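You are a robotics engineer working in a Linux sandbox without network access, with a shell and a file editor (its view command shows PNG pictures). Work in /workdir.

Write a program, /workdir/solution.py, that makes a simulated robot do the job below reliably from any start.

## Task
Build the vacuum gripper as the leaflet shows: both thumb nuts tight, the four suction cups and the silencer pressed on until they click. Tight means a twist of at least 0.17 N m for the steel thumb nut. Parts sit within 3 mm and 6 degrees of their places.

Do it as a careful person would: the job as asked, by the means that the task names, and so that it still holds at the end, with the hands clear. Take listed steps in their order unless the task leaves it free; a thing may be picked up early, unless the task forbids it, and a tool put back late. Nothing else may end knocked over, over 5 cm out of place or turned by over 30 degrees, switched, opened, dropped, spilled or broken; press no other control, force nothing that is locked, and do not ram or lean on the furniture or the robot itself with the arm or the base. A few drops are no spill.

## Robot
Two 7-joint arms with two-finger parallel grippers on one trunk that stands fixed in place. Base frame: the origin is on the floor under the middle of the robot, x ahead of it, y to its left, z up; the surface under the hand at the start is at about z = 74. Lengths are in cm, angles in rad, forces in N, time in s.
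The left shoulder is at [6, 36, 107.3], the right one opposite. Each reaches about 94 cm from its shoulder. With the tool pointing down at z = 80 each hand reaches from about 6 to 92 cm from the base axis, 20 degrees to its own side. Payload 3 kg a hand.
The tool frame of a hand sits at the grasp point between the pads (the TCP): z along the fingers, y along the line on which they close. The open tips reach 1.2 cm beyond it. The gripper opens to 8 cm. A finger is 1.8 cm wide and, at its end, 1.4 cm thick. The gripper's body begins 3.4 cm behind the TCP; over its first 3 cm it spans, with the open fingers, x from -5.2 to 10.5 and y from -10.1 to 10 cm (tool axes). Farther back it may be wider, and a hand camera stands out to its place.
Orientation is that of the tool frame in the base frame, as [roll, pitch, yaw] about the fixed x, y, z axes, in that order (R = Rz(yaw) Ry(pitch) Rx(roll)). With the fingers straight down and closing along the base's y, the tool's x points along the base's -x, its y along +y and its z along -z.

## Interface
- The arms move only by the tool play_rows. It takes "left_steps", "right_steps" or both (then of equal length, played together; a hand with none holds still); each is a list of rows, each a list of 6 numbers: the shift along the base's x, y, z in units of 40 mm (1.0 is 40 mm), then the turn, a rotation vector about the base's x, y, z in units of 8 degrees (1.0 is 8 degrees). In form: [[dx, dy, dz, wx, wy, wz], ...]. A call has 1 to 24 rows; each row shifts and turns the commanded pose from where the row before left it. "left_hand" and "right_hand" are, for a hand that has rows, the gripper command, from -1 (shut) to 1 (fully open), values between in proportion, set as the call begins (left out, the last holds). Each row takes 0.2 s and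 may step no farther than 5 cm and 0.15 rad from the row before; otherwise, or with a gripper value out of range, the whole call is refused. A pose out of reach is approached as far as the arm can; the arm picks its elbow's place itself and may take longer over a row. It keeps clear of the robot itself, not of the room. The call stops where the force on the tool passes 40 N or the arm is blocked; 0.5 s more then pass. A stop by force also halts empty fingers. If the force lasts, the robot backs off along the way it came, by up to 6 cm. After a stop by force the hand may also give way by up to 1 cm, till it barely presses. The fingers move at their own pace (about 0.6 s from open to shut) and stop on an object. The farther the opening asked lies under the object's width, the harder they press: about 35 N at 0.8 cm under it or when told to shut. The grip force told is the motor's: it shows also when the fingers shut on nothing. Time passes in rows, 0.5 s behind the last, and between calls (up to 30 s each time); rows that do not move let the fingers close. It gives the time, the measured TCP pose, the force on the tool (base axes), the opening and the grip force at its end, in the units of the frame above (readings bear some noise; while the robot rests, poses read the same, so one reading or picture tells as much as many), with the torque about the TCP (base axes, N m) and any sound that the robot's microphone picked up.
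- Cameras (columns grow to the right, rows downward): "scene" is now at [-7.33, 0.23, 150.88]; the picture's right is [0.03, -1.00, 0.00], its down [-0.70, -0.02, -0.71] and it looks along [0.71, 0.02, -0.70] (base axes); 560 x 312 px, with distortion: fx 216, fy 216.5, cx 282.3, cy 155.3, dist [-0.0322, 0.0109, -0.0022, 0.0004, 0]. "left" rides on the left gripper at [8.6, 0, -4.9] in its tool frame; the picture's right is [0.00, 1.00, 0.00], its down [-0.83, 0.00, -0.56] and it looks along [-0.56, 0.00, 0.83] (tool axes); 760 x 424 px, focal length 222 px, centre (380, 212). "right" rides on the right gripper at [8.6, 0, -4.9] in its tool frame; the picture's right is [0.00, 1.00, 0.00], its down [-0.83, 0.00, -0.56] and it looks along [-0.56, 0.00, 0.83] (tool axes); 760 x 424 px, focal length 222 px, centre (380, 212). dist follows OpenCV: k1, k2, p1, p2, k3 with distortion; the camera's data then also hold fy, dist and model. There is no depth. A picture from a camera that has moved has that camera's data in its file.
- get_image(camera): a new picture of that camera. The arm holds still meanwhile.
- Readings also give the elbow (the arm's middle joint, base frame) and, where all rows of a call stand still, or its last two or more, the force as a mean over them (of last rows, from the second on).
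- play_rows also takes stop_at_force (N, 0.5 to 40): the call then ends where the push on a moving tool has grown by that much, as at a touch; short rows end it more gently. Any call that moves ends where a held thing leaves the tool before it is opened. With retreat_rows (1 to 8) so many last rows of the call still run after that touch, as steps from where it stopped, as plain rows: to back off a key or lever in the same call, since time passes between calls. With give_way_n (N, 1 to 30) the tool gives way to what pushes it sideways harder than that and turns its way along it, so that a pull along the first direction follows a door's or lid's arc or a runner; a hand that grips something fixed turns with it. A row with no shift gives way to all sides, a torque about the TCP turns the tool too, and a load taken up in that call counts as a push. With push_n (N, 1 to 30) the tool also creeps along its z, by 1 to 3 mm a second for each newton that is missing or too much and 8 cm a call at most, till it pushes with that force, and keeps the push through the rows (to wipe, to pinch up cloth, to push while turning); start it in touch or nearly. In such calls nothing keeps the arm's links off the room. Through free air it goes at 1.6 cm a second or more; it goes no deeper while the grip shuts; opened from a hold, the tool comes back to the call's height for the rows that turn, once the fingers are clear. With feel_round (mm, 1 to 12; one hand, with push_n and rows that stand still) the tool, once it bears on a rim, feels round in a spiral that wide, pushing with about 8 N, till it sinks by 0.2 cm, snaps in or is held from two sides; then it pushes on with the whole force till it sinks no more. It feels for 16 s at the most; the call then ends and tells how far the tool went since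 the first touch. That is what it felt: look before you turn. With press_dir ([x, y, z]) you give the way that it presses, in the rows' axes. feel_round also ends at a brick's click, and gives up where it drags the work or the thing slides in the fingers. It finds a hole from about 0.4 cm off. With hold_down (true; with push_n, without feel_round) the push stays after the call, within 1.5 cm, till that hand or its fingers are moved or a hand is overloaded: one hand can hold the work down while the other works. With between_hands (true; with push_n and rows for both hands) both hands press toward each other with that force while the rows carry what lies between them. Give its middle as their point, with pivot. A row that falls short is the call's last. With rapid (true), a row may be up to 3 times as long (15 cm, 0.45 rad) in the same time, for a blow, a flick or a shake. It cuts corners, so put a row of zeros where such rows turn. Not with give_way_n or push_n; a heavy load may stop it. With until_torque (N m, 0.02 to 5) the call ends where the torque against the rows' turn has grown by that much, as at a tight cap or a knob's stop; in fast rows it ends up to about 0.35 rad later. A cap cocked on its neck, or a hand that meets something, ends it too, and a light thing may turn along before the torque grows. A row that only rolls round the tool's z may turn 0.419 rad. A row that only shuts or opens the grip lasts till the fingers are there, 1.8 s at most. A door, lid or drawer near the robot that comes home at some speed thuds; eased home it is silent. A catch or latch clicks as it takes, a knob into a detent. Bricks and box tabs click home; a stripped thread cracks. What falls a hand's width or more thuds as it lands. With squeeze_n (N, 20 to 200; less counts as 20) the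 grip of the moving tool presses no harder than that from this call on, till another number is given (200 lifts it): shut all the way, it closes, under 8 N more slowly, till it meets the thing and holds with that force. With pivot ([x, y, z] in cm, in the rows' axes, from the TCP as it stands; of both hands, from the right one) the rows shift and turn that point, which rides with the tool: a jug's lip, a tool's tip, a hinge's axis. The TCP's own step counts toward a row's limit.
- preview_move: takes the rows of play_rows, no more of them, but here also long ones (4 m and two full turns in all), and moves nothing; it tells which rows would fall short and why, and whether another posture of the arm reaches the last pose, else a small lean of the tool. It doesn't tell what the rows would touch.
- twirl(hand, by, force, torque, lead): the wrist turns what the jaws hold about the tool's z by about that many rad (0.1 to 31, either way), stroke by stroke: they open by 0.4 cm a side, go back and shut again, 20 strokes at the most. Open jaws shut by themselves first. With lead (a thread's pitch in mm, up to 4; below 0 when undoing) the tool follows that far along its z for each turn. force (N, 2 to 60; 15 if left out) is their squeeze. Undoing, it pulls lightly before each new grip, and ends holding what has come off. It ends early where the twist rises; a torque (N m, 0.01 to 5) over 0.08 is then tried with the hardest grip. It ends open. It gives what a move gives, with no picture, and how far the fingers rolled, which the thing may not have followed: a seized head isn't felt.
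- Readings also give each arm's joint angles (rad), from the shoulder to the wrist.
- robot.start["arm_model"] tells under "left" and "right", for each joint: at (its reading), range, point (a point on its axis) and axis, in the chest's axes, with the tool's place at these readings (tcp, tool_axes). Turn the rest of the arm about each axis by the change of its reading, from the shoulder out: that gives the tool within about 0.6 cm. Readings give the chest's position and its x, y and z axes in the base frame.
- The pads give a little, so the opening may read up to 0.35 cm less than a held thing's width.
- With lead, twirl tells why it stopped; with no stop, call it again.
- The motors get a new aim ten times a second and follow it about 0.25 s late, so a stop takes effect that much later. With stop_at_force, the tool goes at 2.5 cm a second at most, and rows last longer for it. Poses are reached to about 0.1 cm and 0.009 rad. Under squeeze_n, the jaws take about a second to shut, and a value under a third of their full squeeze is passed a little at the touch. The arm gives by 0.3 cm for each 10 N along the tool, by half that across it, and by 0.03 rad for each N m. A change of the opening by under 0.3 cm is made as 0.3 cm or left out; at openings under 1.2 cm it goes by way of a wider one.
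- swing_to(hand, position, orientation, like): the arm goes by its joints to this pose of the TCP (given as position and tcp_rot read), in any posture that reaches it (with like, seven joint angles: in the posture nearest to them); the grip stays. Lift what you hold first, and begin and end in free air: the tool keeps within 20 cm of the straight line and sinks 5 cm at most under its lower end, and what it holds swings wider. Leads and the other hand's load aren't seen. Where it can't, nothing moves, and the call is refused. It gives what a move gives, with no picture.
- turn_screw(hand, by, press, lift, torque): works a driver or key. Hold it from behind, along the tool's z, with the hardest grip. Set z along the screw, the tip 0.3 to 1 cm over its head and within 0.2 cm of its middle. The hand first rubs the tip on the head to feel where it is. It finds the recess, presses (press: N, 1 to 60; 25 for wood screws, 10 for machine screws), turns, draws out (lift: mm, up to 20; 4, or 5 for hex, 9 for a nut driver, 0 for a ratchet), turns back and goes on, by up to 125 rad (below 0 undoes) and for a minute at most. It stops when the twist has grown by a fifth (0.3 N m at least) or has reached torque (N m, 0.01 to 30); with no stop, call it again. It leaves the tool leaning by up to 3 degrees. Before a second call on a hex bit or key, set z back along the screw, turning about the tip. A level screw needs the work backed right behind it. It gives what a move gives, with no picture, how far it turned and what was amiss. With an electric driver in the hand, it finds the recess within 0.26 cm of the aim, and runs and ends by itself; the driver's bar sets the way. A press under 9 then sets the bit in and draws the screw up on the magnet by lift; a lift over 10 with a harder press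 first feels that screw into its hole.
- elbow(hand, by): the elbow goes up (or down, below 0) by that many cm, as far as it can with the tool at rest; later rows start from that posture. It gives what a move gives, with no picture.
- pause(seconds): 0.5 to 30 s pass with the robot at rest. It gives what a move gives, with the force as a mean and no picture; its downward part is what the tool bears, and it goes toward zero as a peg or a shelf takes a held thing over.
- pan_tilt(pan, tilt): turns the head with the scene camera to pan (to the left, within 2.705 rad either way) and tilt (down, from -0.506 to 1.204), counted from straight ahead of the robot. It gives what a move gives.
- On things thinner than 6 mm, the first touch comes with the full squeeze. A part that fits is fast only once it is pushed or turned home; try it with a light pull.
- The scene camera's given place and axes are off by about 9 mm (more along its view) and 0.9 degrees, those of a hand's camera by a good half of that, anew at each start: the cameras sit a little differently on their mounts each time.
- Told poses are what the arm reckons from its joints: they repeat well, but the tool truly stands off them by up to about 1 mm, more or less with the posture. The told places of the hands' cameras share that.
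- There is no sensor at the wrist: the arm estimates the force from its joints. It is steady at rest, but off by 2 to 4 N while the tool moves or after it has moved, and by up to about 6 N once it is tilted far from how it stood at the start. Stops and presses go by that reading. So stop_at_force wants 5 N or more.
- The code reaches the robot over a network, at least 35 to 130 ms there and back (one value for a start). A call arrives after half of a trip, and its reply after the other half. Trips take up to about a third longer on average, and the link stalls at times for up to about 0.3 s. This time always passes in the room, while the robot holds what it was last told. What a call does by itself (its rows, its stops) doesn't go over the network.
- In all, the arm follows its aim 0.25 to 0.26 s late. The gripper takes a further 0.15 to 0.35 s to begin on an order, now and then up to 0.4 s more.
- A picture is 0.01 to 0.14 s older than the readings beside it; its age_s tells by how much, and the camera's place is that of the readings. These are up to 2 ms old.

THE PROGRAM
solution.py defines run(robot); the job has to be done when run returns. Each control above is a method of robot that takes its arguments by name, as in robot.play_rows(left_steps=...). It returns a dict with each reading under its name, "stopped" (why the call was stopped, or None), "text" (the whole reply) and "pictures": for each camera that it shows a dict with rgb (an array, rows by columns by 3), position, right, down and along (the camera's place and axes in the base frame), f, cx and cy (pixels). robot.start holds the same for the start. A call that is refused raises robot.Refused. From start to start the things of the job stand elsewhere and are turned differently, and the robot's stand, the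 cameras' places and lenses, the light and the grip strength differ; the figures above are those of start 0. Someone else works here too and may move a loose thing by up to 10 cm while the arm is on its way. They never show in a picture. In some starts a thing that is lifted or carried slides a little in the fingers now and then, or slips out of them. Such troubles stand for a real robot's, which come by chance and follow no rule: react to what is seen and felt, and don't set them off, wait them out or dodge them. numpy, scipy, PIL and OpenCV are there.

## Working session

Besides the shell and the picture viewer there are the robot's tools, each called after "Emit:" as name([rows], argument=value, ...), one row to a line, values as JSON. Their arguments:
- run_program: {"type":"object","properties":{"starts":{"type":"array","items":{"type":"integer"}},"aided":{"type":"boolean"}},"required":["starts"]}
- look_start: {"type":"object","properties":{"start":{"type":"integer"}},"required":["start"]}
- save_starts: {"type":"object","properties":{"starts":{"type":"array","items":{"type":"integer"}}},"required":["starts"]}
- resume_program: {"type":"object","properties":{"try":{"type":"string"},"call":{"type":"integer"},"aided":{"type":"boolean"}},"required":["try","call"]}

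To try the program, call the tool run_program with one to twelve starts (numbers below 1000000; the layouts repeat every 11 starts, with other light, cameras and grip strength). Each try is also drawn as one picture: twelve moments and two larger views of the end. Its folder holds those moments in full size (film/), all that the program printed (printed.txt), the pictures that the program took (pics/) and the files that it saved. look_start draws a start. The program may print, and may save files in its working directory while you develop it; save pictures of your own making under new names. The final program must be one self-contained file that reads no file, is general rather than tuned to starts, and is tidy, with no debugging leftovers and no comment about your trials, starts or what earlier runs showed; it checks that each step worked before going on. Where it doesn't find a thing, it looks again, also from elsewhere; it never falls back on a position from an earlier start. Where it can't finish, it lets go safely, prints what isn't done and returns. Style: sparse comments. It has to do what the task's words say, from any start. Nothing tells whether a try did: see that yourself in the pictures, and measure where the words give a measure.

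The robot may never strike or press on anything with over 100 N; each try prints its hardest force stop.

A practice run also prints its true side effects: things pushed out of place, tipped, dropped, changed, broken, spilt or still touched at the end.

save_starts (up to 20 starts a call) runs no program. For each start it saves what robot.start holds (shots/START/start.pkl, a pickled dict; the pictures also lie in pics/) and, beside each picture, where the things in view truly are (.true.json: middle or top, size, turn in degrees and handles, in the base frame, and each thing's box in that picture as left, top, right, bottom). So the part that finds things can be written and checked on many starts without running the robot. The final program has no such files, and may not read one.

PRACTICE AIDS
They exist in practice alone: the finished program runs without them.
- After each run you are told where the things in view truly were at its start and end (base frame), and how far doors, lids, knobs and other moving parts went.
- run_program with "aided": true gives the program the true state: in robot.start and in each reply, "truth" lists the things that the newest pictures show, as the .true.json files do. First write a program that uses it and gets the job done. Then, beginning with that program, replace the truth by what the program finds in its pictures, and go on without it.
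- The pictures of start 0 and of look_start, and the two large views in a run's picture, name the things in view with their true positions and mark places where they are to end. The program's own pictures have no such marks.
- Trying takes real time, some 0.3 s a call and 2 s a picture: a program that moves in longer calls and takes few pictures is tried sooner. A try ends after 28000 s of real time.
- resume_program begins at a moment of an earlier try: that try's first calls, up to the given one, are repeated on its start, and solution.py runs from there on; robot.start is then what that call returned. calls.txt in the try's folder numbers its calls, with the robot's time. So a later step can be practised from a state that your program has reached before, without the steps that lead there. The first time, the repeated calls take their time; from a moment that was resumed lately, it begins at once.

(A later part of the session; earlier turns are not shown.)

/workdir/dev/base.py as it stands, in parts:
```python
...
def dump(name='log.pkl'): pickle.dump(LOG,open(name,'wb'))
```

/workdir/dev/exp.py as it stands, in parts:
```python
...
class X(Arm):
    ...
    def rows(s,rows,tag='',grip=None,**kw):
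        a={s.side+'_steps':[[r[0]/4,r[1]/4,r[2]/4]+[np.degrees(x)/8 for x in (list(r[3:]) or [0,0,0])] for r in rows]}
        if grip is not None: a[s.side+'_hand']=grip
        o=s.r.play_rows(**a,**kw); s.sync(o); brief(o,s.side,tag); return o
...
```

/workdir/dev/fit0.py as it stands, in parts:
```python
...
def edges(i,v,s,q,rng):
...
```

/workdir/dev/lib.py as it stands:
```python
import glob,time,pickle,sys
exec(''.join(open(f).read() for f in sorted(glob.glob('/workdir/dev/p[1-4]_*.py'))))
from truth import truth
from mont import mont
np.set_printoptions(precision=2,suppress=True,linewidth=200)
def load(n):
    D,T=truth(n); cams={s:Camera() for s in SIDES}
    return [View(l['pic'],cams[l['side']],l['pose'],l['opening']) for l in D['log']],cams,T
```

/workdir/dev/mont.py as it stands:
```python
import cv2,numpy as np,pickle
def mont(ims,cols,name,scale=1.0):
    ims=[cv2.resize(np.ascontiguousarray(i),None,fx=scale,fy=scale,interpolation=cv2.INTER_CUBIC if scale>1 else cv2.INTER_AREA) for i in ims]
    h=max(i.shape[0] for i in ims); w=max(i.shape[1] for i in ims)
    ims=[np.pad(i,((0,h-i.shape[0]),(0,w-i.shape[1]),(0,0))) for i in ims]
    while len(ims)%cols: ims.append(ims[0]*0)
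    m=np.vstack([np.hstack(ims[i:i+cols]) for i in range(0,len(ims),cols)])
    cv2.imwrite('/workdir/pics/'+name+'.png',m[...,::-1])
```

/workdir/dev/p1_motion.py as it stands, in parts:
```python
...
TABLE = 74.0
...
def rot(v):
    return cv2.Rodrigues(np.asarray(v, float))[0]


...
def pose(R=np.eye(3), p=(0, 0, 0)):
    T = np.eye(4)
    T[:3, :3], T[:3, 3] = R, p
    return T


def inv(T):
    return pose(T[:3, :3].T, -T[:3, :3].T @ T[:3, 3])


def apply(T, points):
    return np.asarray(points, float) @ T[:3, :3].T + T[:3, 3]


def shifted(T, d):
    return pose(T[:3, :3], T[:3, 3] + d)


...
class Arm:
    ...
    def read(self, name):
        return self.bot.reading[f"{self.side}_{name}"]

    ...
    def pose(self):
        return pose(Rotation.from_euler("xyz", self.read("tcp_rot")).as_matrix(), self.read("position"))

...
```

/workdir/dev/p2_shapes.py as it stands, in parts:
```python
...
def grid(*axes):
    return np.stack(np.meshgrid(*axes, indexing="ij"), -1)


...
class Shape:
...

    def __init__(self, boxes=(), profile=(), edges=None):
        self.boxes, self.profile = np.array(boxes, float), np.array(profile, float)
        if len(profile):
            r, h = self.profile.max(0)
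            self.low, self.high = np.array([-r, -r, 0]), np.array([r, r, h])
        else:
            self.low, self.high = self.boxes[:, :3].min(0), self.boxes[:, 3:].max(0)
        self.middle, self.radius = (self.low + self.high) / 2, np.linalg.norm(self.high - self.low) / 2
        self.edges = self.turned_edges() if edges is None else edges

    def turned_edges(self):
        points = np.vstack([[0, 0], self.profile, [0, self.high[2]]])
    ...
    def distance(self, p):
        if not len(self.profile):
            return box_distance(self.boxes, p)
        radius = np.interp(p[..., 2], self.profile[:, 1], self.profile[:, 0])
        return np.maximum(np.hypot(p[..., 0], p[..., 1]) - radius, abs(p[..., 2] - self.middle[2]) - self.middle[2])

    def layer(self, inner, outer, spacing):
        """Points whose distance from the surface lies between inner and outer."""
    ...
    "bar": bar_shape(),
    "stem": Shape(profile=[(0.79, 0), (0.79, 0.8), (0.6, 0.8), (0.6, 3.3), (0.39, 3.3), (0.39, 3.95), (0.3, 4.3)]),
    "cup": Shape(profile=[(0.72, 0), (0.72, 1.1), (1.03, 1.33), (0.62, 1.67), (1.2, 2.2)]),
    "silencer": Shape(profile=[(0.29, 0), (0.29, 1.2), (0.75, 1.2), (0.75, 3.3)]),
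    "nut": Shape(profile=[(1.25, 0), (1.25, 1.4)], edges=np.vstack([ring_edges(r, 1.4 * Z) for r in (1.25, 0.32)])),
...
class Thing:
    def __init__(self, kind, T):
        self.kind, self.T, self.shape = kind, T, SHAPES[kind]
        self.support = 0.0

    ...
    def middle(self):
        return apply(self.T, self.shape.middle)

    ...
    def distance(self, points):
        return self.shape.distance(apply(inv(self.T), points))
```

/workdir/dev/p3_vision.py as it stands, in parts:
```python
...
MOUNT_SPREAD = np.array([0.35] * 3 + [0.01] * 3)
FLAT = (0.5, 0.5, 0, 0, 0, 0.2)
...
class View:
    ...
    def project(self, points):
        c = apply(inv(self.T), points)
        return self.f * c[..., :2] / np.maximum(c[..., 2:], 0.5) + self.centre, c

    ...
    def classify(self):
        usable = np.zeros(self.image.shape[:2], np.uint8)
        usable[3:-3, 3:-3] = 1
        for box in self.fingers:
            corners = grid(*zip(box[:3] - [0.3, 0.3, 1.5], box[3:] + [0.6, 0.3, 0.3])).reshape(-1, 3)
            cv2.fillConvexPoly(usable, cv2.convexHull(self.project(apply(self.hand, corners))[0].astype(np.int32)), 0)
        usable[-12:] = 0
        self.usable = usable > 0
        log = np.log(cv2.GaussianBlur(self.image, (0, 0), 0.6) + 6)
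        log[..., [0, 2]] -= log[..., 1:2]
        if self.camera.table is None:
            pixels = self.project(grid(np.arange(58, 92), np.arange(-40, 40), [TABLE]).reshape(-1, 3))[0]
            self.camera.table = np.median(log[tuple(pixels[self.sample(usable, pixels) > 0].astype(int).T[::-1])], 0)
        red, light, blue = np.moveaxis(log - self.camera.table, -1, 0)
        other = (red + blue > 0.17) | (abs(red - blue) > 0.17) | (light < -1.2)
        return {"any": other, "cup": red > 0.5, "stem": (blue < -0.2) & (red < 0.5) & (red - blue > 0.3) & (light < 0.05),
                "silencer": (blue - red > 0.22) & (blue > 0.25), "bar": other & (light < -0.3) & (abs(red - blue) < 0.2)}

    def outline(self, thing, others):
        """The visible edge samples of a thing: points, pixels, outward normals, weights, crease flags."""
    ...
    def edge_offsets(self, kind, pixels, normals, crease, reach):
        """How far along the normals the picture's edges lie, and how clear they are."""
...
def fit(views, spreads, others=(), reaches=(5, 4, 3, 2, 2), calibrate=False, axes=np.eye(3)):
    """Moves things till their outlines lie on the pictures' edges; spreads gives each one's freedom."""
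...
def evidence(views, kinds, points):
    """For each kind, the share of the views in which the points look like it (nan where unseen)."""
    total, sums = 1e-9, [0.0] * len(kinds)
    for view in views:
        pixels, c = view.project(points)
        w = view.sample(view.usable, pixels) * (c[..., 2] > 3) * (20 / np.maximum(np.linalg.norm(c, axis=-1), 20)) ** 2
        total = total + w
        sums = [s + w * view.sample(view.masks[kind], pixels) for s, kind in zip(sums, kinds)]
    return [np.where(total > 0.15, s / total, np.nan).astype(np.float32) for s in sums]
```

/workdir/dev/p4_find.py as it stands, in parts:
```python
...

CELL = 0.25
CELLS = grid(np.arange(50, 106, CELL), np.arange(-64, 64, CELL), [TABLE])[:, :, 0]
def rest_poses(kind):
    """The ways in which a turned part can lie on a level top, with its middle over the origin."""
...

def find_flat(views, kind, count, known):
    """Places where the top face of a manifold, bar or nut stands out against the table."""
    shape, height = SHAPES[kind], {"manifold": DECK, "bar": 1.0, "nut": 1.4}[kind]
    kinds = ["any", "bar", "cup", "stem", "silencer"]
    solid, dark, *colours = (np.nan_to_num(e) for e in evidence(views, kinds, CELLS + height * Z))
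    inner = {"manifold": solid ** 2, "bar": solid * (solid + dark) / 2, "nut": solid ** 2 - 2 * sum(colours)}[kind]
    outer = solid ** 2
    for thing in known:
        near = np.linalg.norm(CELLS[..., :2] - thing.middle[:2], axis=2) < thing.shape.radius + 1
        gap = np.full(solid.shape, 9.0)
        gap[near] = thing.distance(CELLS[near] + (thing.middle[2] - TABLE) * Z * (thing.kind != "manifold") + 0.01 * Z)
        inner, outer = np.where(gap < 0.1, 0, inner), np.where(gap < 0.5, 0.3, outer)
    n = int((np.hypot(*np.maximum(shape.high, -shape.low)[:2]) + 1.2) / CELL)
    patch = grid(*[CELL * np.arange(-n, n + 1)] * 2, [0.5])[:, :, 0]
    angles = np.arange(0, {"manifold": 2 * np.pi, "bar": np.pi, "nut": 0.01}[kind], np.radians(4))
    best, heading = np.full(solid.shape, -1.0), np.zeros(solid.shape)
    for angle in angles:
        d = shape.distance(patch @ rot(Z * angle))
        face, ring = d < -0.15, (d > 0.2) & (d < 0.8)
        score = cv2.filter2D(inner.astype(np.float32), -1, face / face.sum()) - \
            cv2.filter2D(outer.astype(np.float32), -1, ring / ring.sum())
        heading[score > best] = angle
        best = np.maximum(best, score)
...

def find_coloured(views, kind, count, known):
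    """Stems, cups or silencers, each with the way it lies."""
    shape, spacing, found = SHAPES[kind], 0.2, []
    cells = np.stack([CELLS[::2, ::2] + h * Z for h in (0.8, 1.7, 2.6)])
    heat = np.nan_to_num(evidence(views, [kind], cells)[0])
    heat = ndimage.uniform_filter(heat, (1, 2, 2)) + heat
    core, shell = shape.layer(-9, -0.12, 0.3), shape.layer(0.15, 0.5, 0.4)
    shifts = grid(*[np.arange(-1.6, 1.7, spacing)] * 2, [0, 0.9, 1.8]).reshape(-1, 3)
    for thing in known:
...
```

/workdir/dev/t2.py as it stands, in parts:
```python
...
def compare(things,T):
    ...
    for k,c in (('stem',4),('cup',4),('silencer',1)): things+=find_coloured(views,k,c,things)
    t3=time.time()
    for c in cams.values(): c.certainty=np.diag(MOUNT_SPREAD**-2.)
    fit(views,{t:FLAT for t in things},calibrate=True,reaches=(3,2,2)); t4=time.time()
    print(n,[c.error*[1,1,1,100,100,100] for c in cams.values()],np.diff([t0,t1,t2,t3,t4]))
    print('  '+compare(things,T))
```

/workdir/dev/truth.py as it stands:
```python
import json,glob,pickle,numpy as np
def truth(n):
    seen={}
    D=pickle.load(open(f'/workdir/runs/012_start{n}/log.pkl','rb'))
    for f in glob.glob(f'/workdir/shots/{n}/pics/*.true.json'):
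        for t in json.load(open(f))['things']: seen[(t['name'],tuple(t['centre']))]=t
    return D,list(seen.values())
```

```bash
cd /workdir/dev; python3 - <<'E'
import re
s=open('p4_find.py').read()
a=s.index('def find_coloured')
s=s[:a]+'''def settle(thing):
    """Puts a part that is found nearly at rest on the table exactly so."""
    for rest in rest_poses(thing.kind)[:3]:
        if abs(np.arccos(np.clip(thing.T[2, 2], -1, 1)) - np.arccos(rest[2, 2])) < 0.12:
            T = pose(rot(Z * np.arctan2(thing.T[1, 2], thing.T[0, 2])), [*thing.middle[:2], TABLE]) @ rest
            if abs(apply(T, thing.shape.middle)[2] - thing.middle[2]) < 0.35:
                thing.T = T


def find_coloured(views, kind, count, known):
    """Stems, cups or silencers, each with the way it lies."""
    shape, spacing, found = SHAPES[kind], 0.2, []
    cells = np.stack([CELLS + h * Z for h in (0.8, 1.7, 2.6)])
    heat = ndimage.uniform_filter(np.nan_to_num(evidence(views, [kind], cells)[0]), (1, 2, 2)) * bench(views)[1]
    core, shell = shape.layer(-9, -0.12, 0.3), shape.layer(0.15, 0.5, 0.4)
    shifts = grid(*[np.arange(-1.6, 1.7, spacing)] * 2, [0, 0.9, 1.8]).reshape(-1, 3)
    for thing in known:
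        if thing.kind == kind:
            heat[thing.distance(cells) < 1.2] = 0
    for _ in range(count + 4):
        if heat.max() < (0.4 if len(found) < count else 0.7):
            break
        spot = cells[np.unravel_index(heat.argmax(), heat.shape)] * [1, 1, 0] + TABLE * Z
        near = sorted(views, key=lambda v: -evidence([v], [kind], spot + Z)[1])[:6]
        low = spot - [4.6, 4.6, 0.8]
        block = np.nan_to_num(evidence(near, [kind], low + grid(*(spacing * np.arange(n) for n in (47, 47, 40))))[0])
        options = []
        for T in rest_poses(kind):
            inside, around = (block[tuple(np.rint((spot - low + shifts[:, None] + apply(T, p)) / spacing).astype(int).T)]
                              for p in (core, shell))
            score = inside.mean(0) - 0.5 * around.mean(0) - 0.06 * shifts[:, 2]
            thing = Thing(kind, shifted(T, spot + shifts[score.argmax()]))
            thing.score = score.max()
            options.append(thing)
        scores = np.array([t.score for t in options[2:]])
        lying = [2 + (scores.argmax() + d) % 16 for d in (0, 8, 4, 12)]
        options = [options[k] for k in [0, 1] + lying if options[k].score > max(t.score for t in options) - 0.2]
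        for thing in options:
            fit(near, {thing: (0.3, 0.3, 0.1, 0.05, 0.05, 0.2)}, known + found, reaches=(5, 3, 2))
        thing = max(options, key=lambda t: t.support + t.score)
        heat[(thing.distance(cells) < 0.9) | (np.linalg.norm((cells - spot)[..., :2], axis=-1) < 1.1)] = 0
        thing.options = options
        if thing.support > 0.25:
            settle(thing)
            found.append(thing)
    return sorted(found, key=lambda t: -t.support - t.score)[:count]
'''
s=s.replace("CELL = 0.25","CELL = 0.4").replace("np.radians(4)","np.radians(5)")
s=s.replace("solid, dark, *colours = (","solid, dark, *colours, _ = (")
s=s.replace('''def find_flat(''','''def bench(views):
    """Maps of the bare table and of the top's usable area, which leaves out the leaflet and the room."""
    solid = evidence(views, ["any"], CELLS + 0.7 * Z)[0]
    labels, _ = ndimage.label(ndimage.binary_opening(~(solid < 0.75), np.ones((3, 3))))
    rim = np.unique(np.r_[labels[0], labels[-1], labels[:, 0], labels[:, -1]])
    return solid < 0.5, ~np.isin(labels, rim[rim > 0])


def find_flat(''')
open('p4_find.py','w').write(s)
s=open('p3_vision.py').read()
s=s.replace('''.astype(np.float32) for s in sums]''','''.astype(np.float32) for s in sums] + [total]''').replace('''look like it (nan where unseen)."""''','''look like it, and how well they are seen."""''')
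s=s.replace('''        return {"any": other, "cup": red > 0.5, "stem": (blue < -0.2) & (red < 0.5) & (red - blue > 0.3) & (light < 0.05),
                "silencer": (blue - red > 0.22) & (blue > 0.25), "bar": other & (light < -0.3) & (abs(red - blue) < 0.2)}''','''        striped = cv2.morphologyEx(((blue - red > 0.2) & (blue > 0.25)).astype(np.uint8), cv2.MORPH_CLOSE, np.ones((7, 7)))
        return {"any": other, "cup": red > 0.5, "stem": (blue < -0.2) & (red < 0.5) & (red - blue > 0.3) & (light < 0.05),
                "silencer": striped > 0, "bar": other & (light < -0.3) & (abs(red - blue) < 0.2)}''')
open('p3_vision.py','w').write(s)
s=open('t2.py').read()
s=s.replace("    print('  '+compare(things,T))","""    print('  '+compare(things,T))
    print('  margins',[(t.kind[:3],round(float(np.diff(sorted([0]+[o.score+(o.support if o is not t else t.sup0) for o in t.options]))[-1]),2)) for t in things if hasattr(t,'options')])
    pickle.dump(([c.error for c in cams.values()],[(t.kind,t.T) for t in things]),open(f'fit{n}.pkl','wb'))
    for c in cams.values():
        c.certainty=np.diag(MOUNT_SPREAD**-2.); e=c.error.copy()
        fit([v for v in views if v.camera is c],{Thing(t.kind,t.T):FLAT for t in things},calibrate=True,reaches=(2,2,2))
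        print('  alone',(c.error-e)*[1,1,1,100,100,100],np.sqrt(np.diag(np.linalg.inv(c.certainty)))*[1,1,1,100,100,100])""").replace("    t3=time.time()","    t3=time.time()\n    for t in things: t.sup0=t.support")
open('t2.py','w').write(s)
E
python3 t2.py 0 6 7 8
```

```text
0 [array([ 0.27, -0.1 , -0.26, -0.1 ,  1.07, -0.09]), array([ 0.19,  0.01, -0.18,  0.16,  0.56,  0.42])] [4.5  1.54 7.48 1.83]
  manifold(1/1): [0.01 -0.14 -0.00 y0.1 s0.96/0.96]
  stem(4/4): [0.08 -0.04 0.05 s0.79/0.67] [0.12 -0.08 0.05 s0.77/0.76] [0.12 -0.03 0.05 s0.78/0.59] [0.01 -0.05 0.05 s0.74/0.60]
  bar(2/2): [-0.11 -0.68 -0.00 y0.3 s0.83/0.67] [0.06 -0.08 0.00 y-0.8 s0.83/0.68]
  nut(2/2): [0.08 -0.06 0.00 s1.00/0.92] [-0.01 -0.08 -0.00 s1.00/0.98]
  cup(4/4): [-0.02 -0.11 0.00 s0.76/0.93] [0.01 -0.07 0.00 s0.76/0.94] [0.04 -0.05 0.00 s0.75/0.94] [-0.04 -0.07 0.00 s0.75/0.91]
  silencer(1/1): [0.48 -0.11 0.95 t180/90 y93.2 s0.70/0.26]
  margins [('ste', 0.64), ('ste', 0.59), ('ste', 1.47), ('ste', 1.4), ('cup', 0.55), ('cup', 0.56), ('cup', 0.61), ('cup', 0.59), ('sil', 0.01)]
  alone [ 0.01 -0.01 -0.01 -0.04  0.   -0.12] [0.02 0.02 0.02 0.08 0.08 0.08]
  alone [-0.    0.02  0.03  0.09  0.01 -0.03] [0.02 0.03 0.02 0.12 0.05 0.08]
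6 [array([ 0.04,  0.31, -0.52, -0.77,  0.72,  1.15]), array([ 0.07, -0.21, -0.13,  0.36,  0.38, -0.68])] [4.45 1.46 8.59 1.94]
  manifold(1/1): [-0.09 -0.16 -0.00 y-0.1 s0.96/0.95]
  stem(4/4): [-0.12 -0.17 0.05 s0.72/0.63] [-0.13 -0.12 0.05 s0.75/0.59] [-0.13 -0.08 0.05 s0.79/0.60] [-0.15 -0.21 0.05 s0.70/0.58]
  bar(2/2): [-0.10 -0.16 0.00 y-0.1 s0.87/0.93] [-0.05 -0.16 0.00 y-0.2 s0.85/0.98]
  nut(2/2): [0.01 -0.04 -0.00 s0.99/0.96] [-0.03 -0.06 -0.00 s0.97/0.91]
  cup(4/4): [-0.03 -0.01 0.06 t78/78 s0.82/0.95] [-0.03 -0.10 0.00 s0.77/0.79] [-0.02 -0.04 0.00 s0.75/0.96] [-0.03 -0.04 0.00 s0.76/0.96]
  silencer(1/1): [-0.06 -0.23 0.05 t90/90 y20.8 s0.54/0.40]
  margins [('ste', 0.7), ('ste', 0.62), ('ste', 0.42), ('ste', 0.48), ('cup', 0.56), ('cup', 0.66), ('cup', 0.25), ('cup', 0.33), ('sil', 0.1)]
  alone [-0.01  0.   -0.02  0.01  0.04 -0.02] [0.02 0.02 0.02 0.09 0.08 0.07]
  alone [-0.01 -0.04 -0.02 -0.17 -0.    0.15] [0.02 0.04 0.03 0.15 0.05 0.09]
7 [array([-0.06, -0.29,  0.23,  0.96,  0.29, -0.39]), array([-0.07,  0.13, -0.8 ,  0.86,  0.43, -0.92])] [4.42 1.35 6.51 2.07]
  manifold(1/1): [-0.04 -0.13 -0.00 y0.3 s0.94/0.92]
  stem(4/4): [-0.09 -0.15 0.05 s0.78/0.53] [-0.03 -0.14 0.05 s0.80/0.48] [-0.05 -0.08 0.05 s0.78/0.48] [-0.05 -0.24 0.05 s0.77/0.39]
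  bar(2/2): [-0.05 -0.11 0.00 y-0.2 s0.91/0.96] [-0.15 -0.10 -0.00 y-0.3 s0.83/0.81]
  nut(2/2): [-0.01 -0.17 -0.00 s1.00/0.95] [0.11 -0.02 0.00 s0.96/0.84]
  cup(4/4): [0.07 -0.17 0.00 s0.75/0.94] [0.05 -0.12 0.00 s0.75/0.93] [-0.00 -0.01 0.00 t180/180 s0.75/0.85] [-0.04 -0.13 0.00 s0.76/0.86]
  silencer(0/1):
  margins [('ste', 1.3), ('ste', 1.29), ('ste', 1.26), ('ste', 0.45), ('cup', 0.63), ('cup', 0.51), ('cup', 0.46), ('cup', 0.5)]
  alone [ 0.01  0.02 -0.03  0.06 -0.07  0.17] [0.02 0.02 0.02 0.08 0.08 0.08]
  alone [ 0.01 -0.04  0.02 -0.14 -0.06  0.1 ] [0.02 0.04 0.03 0.13 0.07 0.1 ]
8 [array([ 0.18,  0.2 , -0.84,  0.22,  0.26,  0.29]), array([-0.4 , -0.26, -0.02,  0.18, -0.13,  0.59])] [4.43 1.33 7.1  1.62]
  manifold(1/1): [-0.01 -0.12 -0.00 y0.1 s0.97/0.92]
  stem(4/4): [0.03 -0.08 0.05 s0.76/0.51] [-0.01 -0.03 0.05 s0.70/0.60] [0.00 -0.07 0.05 s0.77/0.59] [-0.04 -0.10 0.05 s0.70/0.51]
  bar(2/2): [-0.05 0.02 0.00 y-0.4 s0.90/0.97] [-0.01 -0.01 -0.00 y0.9 s0.76/0.82]
  nut(2/2): [-0.06 -0.09 -0.00 s0.97/0.97] [-0.08 -0.08 -0.00 s0.85/0.98]
  cup(4/4): [-0.06 -0.05 -0.04 t78/78 s0.81/0.90] [-0.06 -0.04 -0.04 t78/78 s0.81/0.89] [-0.06 -0.02 0.00 s0.76/0.94] [-0.08 -0.04 0.00 s0.75/0.92]
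  silencer(0/1):
  margins [('ste', 0.53), ('ste', 0.7), ('ste', 1.34), ('ste', 0.42), ('cup', 0.7), ('cup', 0.63), ('cup', 0.51), ('cup', 0.5)]
  alone [-0.   -0.01  0.02 -0.    0.02 -0.08] [0.02 0.02 0.02 0.08 0.07 0.08]
  alone [-0.02  0.01  0.02  0.05  0.09 -0.12] [0.02 0.03 0.02 0.1  0.07 0.09]
```

```bash
cd /workdir/dev; cat >> lib.py <<'E'
def crop(view,thing,others=(),size=300,pad=8,reach=2):
    pts,q,nrm,w,cr=view.outline(thing,others)
    if len(q)<6: return None
    off,cl=view.edge_offsets(thing.kind,q,nrm,cr,reach)
    lo=np.maximum(q.min(0)-pad,0).astype(int); hi=(q.max(0)+pad).astype(int); k=size/max(hi-lo)
    im=cv2.resize((255*(np.clip(view.image[lo[1]:hi[1],lo[0]:hi[0]],0,255)/255)**.75).astype('u1'),None,fx=k,fy=k,interpolation=cv2.INTER_CUBIC)
    for p,n,o,c in zip(q,nrm,off,cl):
        cv2.circle(im,tuple(((p-lo+.5)*k).astype(int)),1,(255,0,255),-1)
        if c>.2: cv2.line(im,tuple(((p-lo+.5)*k).astype(int)),tuple(((p+n*o-lo+.5)*k).astype(int)),(0,255,255),1)
    return im
def nearest(views,thing,n): return sorted(views,key=lambda v:-evidence([v],['any'],thing.middle)[1]*(1+1/np.linalg.norm(v.T[:3,3]-thing.middle)))[:n]
E
cat > t3.py <<'E'
from lib import *
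ims=[]
for n,kind in ((6,'silencer'),(0,'silencer'),(0,'stem'),(7,'stem'),(0,'bar')):
    views,cams,T=load(n); E,th=pickle.load(open(f'fit{n}.pkl','rb'))
    for c,e in zip(cams.values(),E): c.error=e
    t=[Thing(*a) for a in th if a[0]==kind][0]
    if kind=='silencer':
        b=[b for b in T if 'cartr' in b['name']][0]; t.T=pose(rot(Z*np.radians(b['yaw']-90)),[*b['centre'][:2],74])@rest_poses(kind)[2]
        print(t.T)
    ims+=[crop(v,t) for v in nearest(views,t,5)]
mont([i if i is not None else np.zeros((9,9,3),'u1') for i in ims],5,'t3')
E
python3 t3.py
```

```text
[[-0.    0.97 -0.26 77.83]
 [-0.   -0.26 -0.97 24.29]
 [-1.    0.    0.   74.75]
 [ 0.    0.    0.    1.  ]]
[[-0.   -0.09 -1.   63.34]
 [ 0.   -1.    0.09 20.66]
 [-1.    0.    0.   74.75]
 [ 0.    0.    0.    1.  ]]
```

View /workdir/pics/t3.png

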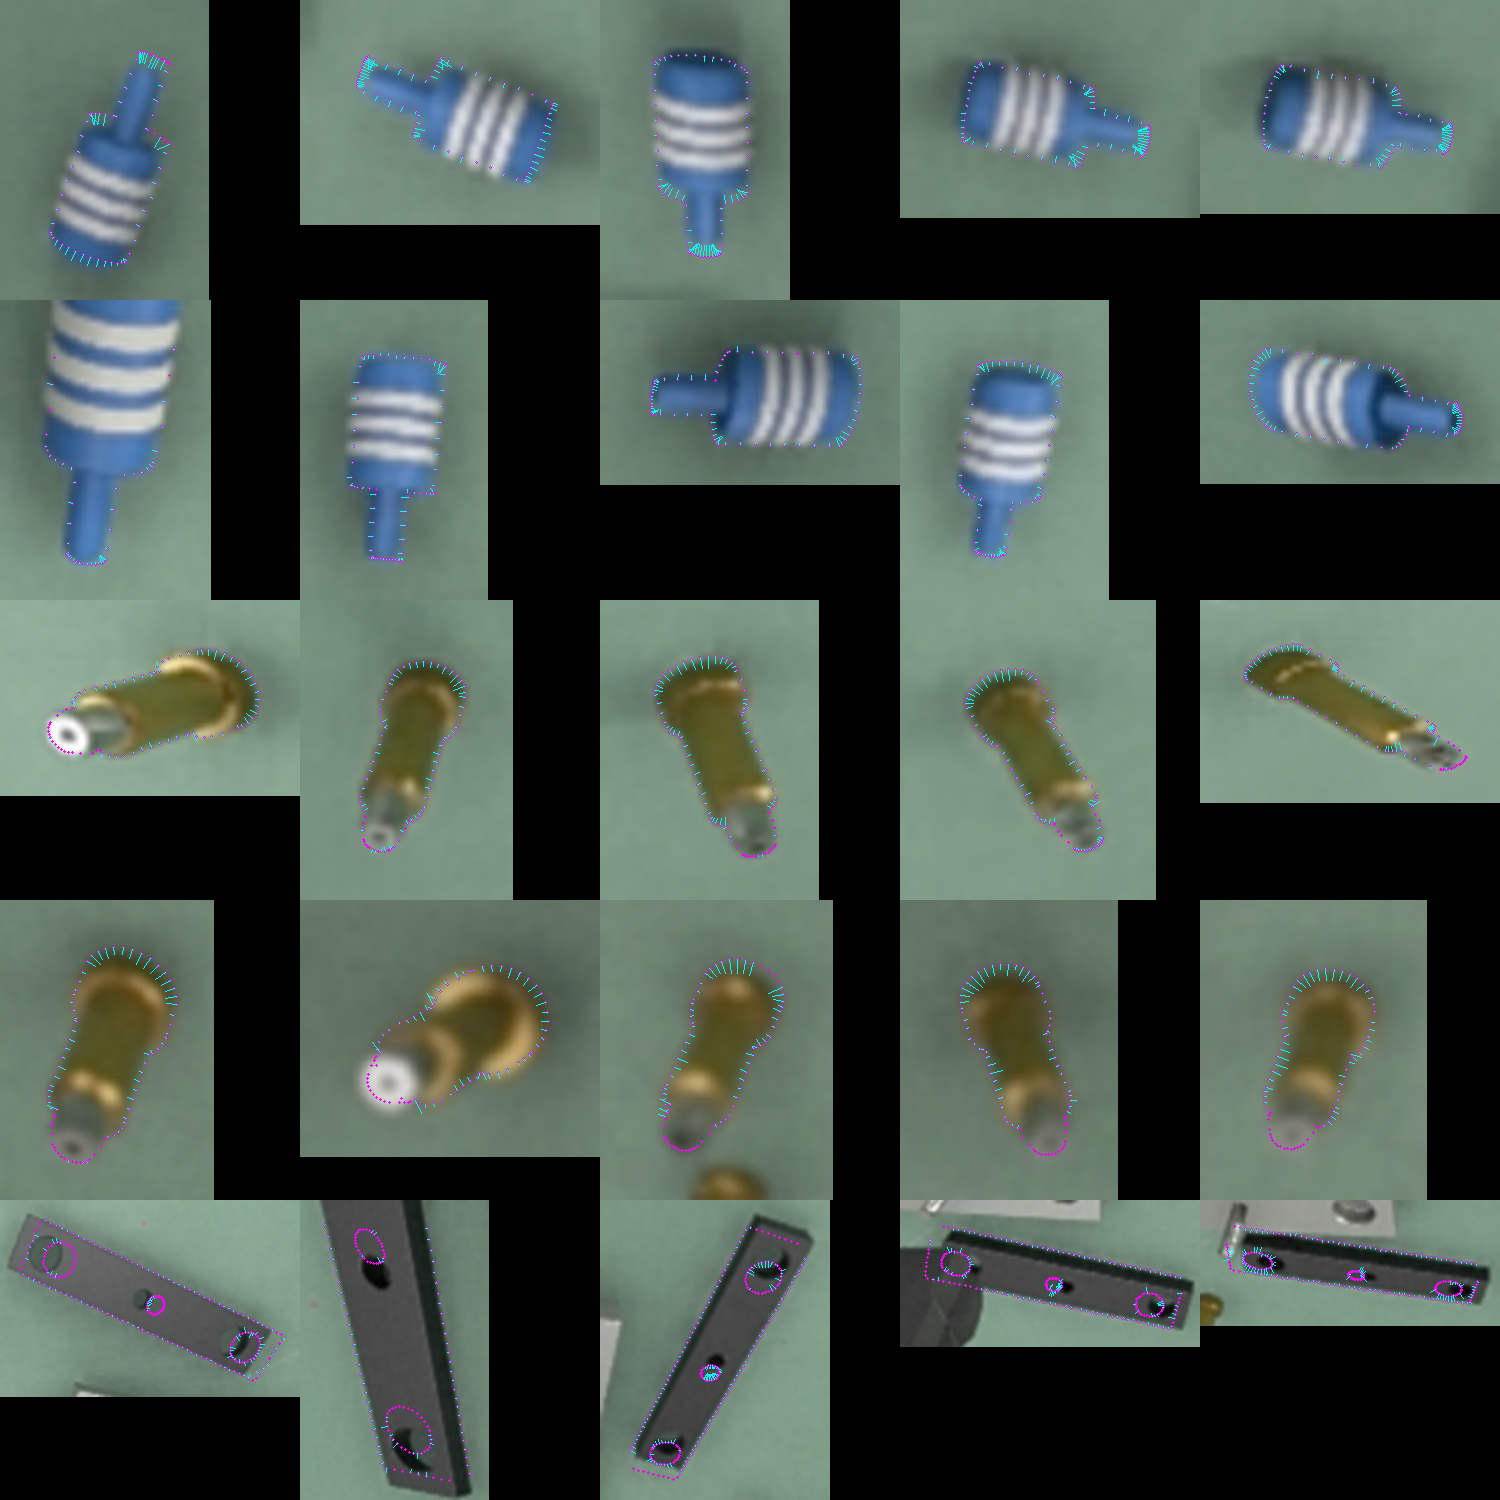

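```bash
cd /workdir/dev; python3 - <<'E'
s=open('p2_shapes.py').read()
s=s.replace('''    def __init__(self, boxes=(), profile=(), edges=None):''','''    def __init__(self, boxes=(), profile=(), edges=None, coloured=9.0):''')
s=s.replace('''        self.edges = self.turned_edges() if edges is None else edges
''','''        self.edges = self.turned_edges() if edges is None else edges
        self.edges = self.edges[self.edges[:, 2] <= coloured]
''')
s=s.replace('''(0.39, 3.95), (0.3, 4.3)]),''','''(0.39, 3.95), (0.3, 4.3)],
                  coloured=3.3),''')
s=s.replace("[(0.29, 0), (0.29, 1.2), (0.75, 1.2), (0.75, 3.3)]","[(0.27, 0), (0.27, 1.2), (0.63, 1.2), (0.75, 1.35), (0.75, 3.13), (0.62, 3.3)]")
open('p2_shapes.py','w').write(s)
E
cat > t4.py <<'E'
from lib import *
data=[]
for n in (0,6,7,8):
    views,cams,T=load(n); E,th=pickle.load(open(f'fit{n}.pkl','rb'))
    for c,e in zip(cams.values(),E): c.error=e
    things=[Thing(*a) for a in th if a[0]!='silencer']
    b=[b for b in T if 'cartr' in b['name']][0]; t=Thing('silencer',pose(rot(Z*np.radians(b['yaw']-90)),[*b['centre'][:2],74])@rest_poses('silencer')[2])
    fit(views,{t:FLAT}); things.append(t); print(t.support)
    data.append((views,things))
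ims=[]
for views,things in data:
    t=things[-1]
    for v in nearest(views,t,4):
        q=v.project(t.middle)[0].astype(int); sl=np.s_[max(q[1]-30,0):q[1]+30,max(q[0]-30,0):q[0]+30]
        ims+=[v.image[sl].astype('u1'),np.repeat(v.masks['silencer'][sl][...,None],3,2).astype('u1')*255]
mont(ims,8,'t3',3)
for kind,chs in (('stem',[(-.7,0,.7),(-.5,0,.85),(-.3,0,.9),(0,0,1),(-1,1,0),(-.6,.3,.6),(-.7,.5,.4)]),('cup',[(-.7,.5,.2),(-.5,.5,.5),(-.3,.6,.6),(-.7,.7,0)]),('silencer',[(-.3,1,-.7),(0,.8,-.8),(-.6,1.4,-.8)])):
  for ch in chs:
    CONTRAST[kind]=ch; rows=[]; zs=[]
    for views,things in data:
        for t in things:
            if t.kind!=kind: continue
            u=Thing(kind,t.T); fit(views,{u:(.3,.3,.3,0,0,.1)},[o for o in things if o is not t],reaches=(3,2,2)); zs.append([*(u.T[:3,3]-t.T[:3,3]),u.support])
            for v in views:
                p,q,nr,w,cr=v.outline(u,[o for o in things if o is not t])
                if len(p)>5 and np.linalg.norm(v.T[:3,3]-u.middle)<30:
                    o,c=v.edge_offsets(kind,q,nr,cr,2); rows.append(np.c_[apply(inv(u.T),p)[:,2],o,c*w])
    r=np.vstack(rows); r=r[r[:,2]>.1]; zs=np.array(zs)
    print(kind,ch,'dz',zs[:,2].mean().round(3),zs[:,2].std().round(3),'sup',zs[:,3].mean().round(2),[ (round(a,1),round(float(np.median(r[m,1])),2),round(float(r[m,1].std()),2)) for a,b in zip([-.1,.1,.7,.9,1.25,1.5,2.1,3.2],[.1,.7,.9,1.25,1.5,2.1,3.2,3.4]) for m in [(r[:,0]>a)&(r[:,0]<b)] if m.sum()>20])
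E
python3 t4.py
```

```text
0.8684410772670899
0.8946667149522389
0.7766922183174998
0.7599653135970738
stem (-0.7, 0, 0.7) dz 0.116 0.059 sup 0.71 [(-0.1, -0.81, 0.56), (0.1, -0.01, 0.48), (0.7, -0.17, 0.48), (1.2, -0.15, 0.72), (1.5, -0.48, 0.76), (2.1, -0.36, 0.58), (3.2, -0.18, 0.5)]
stem (-0.5, 0, 0.85) dz 0.096 0.027 sup 0.89 [(-0.1, -0.27, 0.44), (0.1, 0.14, 0.5), (0.7, -0.24, 0.61), (1.2, -0.23, 0.42), (1.5, -0.32, 0.39), (2.1, -0.2, 0.44), (3.2, -0.13, 0.55)]
stem (-0.3, 0, 0.9) dz 0.089 0.025 sup 0.87 [(-0.1, -0.21, 0.42), (0.1, 0.05, 0.7), (0.7, -0.35, 0.73), (1.2, -0.26, 0.39), (1.5, -0.29, 0.37), (2.1, -0.17, 0.42), (3.2, -0.12, 0.57)]
stem (0, 0, 1) dz 0.085 0.024 sup 0.85 [(-0.1, -0.15, 0.43), (0.1, -0.0, 0.8), (0.7, -0.42, 0.79), (1.2, -0.28, 0.38), (1.5, -0.27, 0.36), (2.1, -0.13, 0.44), (3.2, -0.11, 0.61)]
stem (-1, 1, 0) dz 0.107 0.048 sup 0.76 [(-0.1, -0.63, 0.54), (0.1, 0.1, 0.46), (0.7, -0.03, 0.44), (1.2, 0.15, 0.76), (1.5, -0.28, 0.74), (2.1, -0.33, 0.5), (3.2, -0.15, 0.53)]
stem (-0.6, 0.3, 0.6) dz 0.097 0.025 sup 0.89 [(-0.1, -0.28, 0.42), (0.1, 0.12, 0.5), (0.7, -0.21, 0.6), (1.2, -0.22, 0.42), (1.5, -0.27, 0.38), (2.1, -0.19, 0.43), (3.2, -0.12, 0.53)]
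stem (-0.7, 0.5, 0.4) dz 0.104 0.025 sup 0.89 [(-0.1, -0.31, 0.42), (0.1, 0.15, 0.47), (0.7, -0.12, 0.55), (1.2, -0.02, 0.5), (1.5, -0.28, 0.49), (2.1, -0.21, 0.44), (3.2, -0.13, 0.52)]
cup (-0.7, 0.5, 0.2) dz 0.045 0.021 sup 0.92 [(-0.1, -0.15, 0.55), (0.1, 0.29, 0.47), (0.9, 0.22, 0.35), (1.2, 0.13, 0.6), (1.5, 0.05, 0.29), (2.1, 0.05, 0.34)]
cup (-0.5, 0.5, 0.5) dz 0.004 0.035 sup 0.9 [(-0.1, -0.11, 0.59), (0.1, 0.31, 0.5), (1.2, 0.01, 0.57), (2.1, -0.2, 0.48)]
cup (-0.3, 0.6, 0.6) dz -0.009 0.035 sup 0.84 [(-0.1, -0.16, 0.65), (0.1, 0.31, 0.61), (1.2, -0.06, 0.73), (2.1, -0.35, 0.57)]
cup (-0.7, 0.7, 0) dz 0.045 0.022 sup 0.92 [(-0.1, -0.12, 0.53), (0.1, 0.32, 0.48), (1.2, 0.17, 0.59), (1.5, 0.13, 0.29), (2.1, 0.09, 0.35)]
silencer (-0.3, 1, -0.7) dz 0.036 0.017 sup 0.83 [(-0.1, -0.45, 0.36), (0.1, 0.17, 0.27), (0.7, 0.18, 0.26), (0.9, 0.08, 0.38), (1.2, 0.01, 0.35), (1.5, 0.01, 0.31), (2.1, -0.11, 0.32), (3.2, -0.21, 0.41)]
silencer (0, 0.8, -0.8) dz 0.04 0.021 sup 0.82 [(-0.1, -0.54, 0.42), (0.1, 0.08, 0.29), (0.7, 0.17, 0.29), (0.9, 0.06, 0.38), (1.2, 0.01, 0.35), (1.5, -0.15, 0.41), (2.1, -0.25, 0.31), (3.2, -0.29, 0.44)]
silencer (-0.6, 1.4, -0.8) dz 0.035 0.016 sup 0.88 [(-0.1, -0.44, 0.35), (0.1, 0.19, 0.27), (0.7, 0.22, 0.26), (0.9, 0.11, 0.36), (1.2, 0.04, 0.36), (1.5, 0.1, 0.31), (2.1, -0.05, 0.35), (3.2, -0.18, 0.41)]
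```

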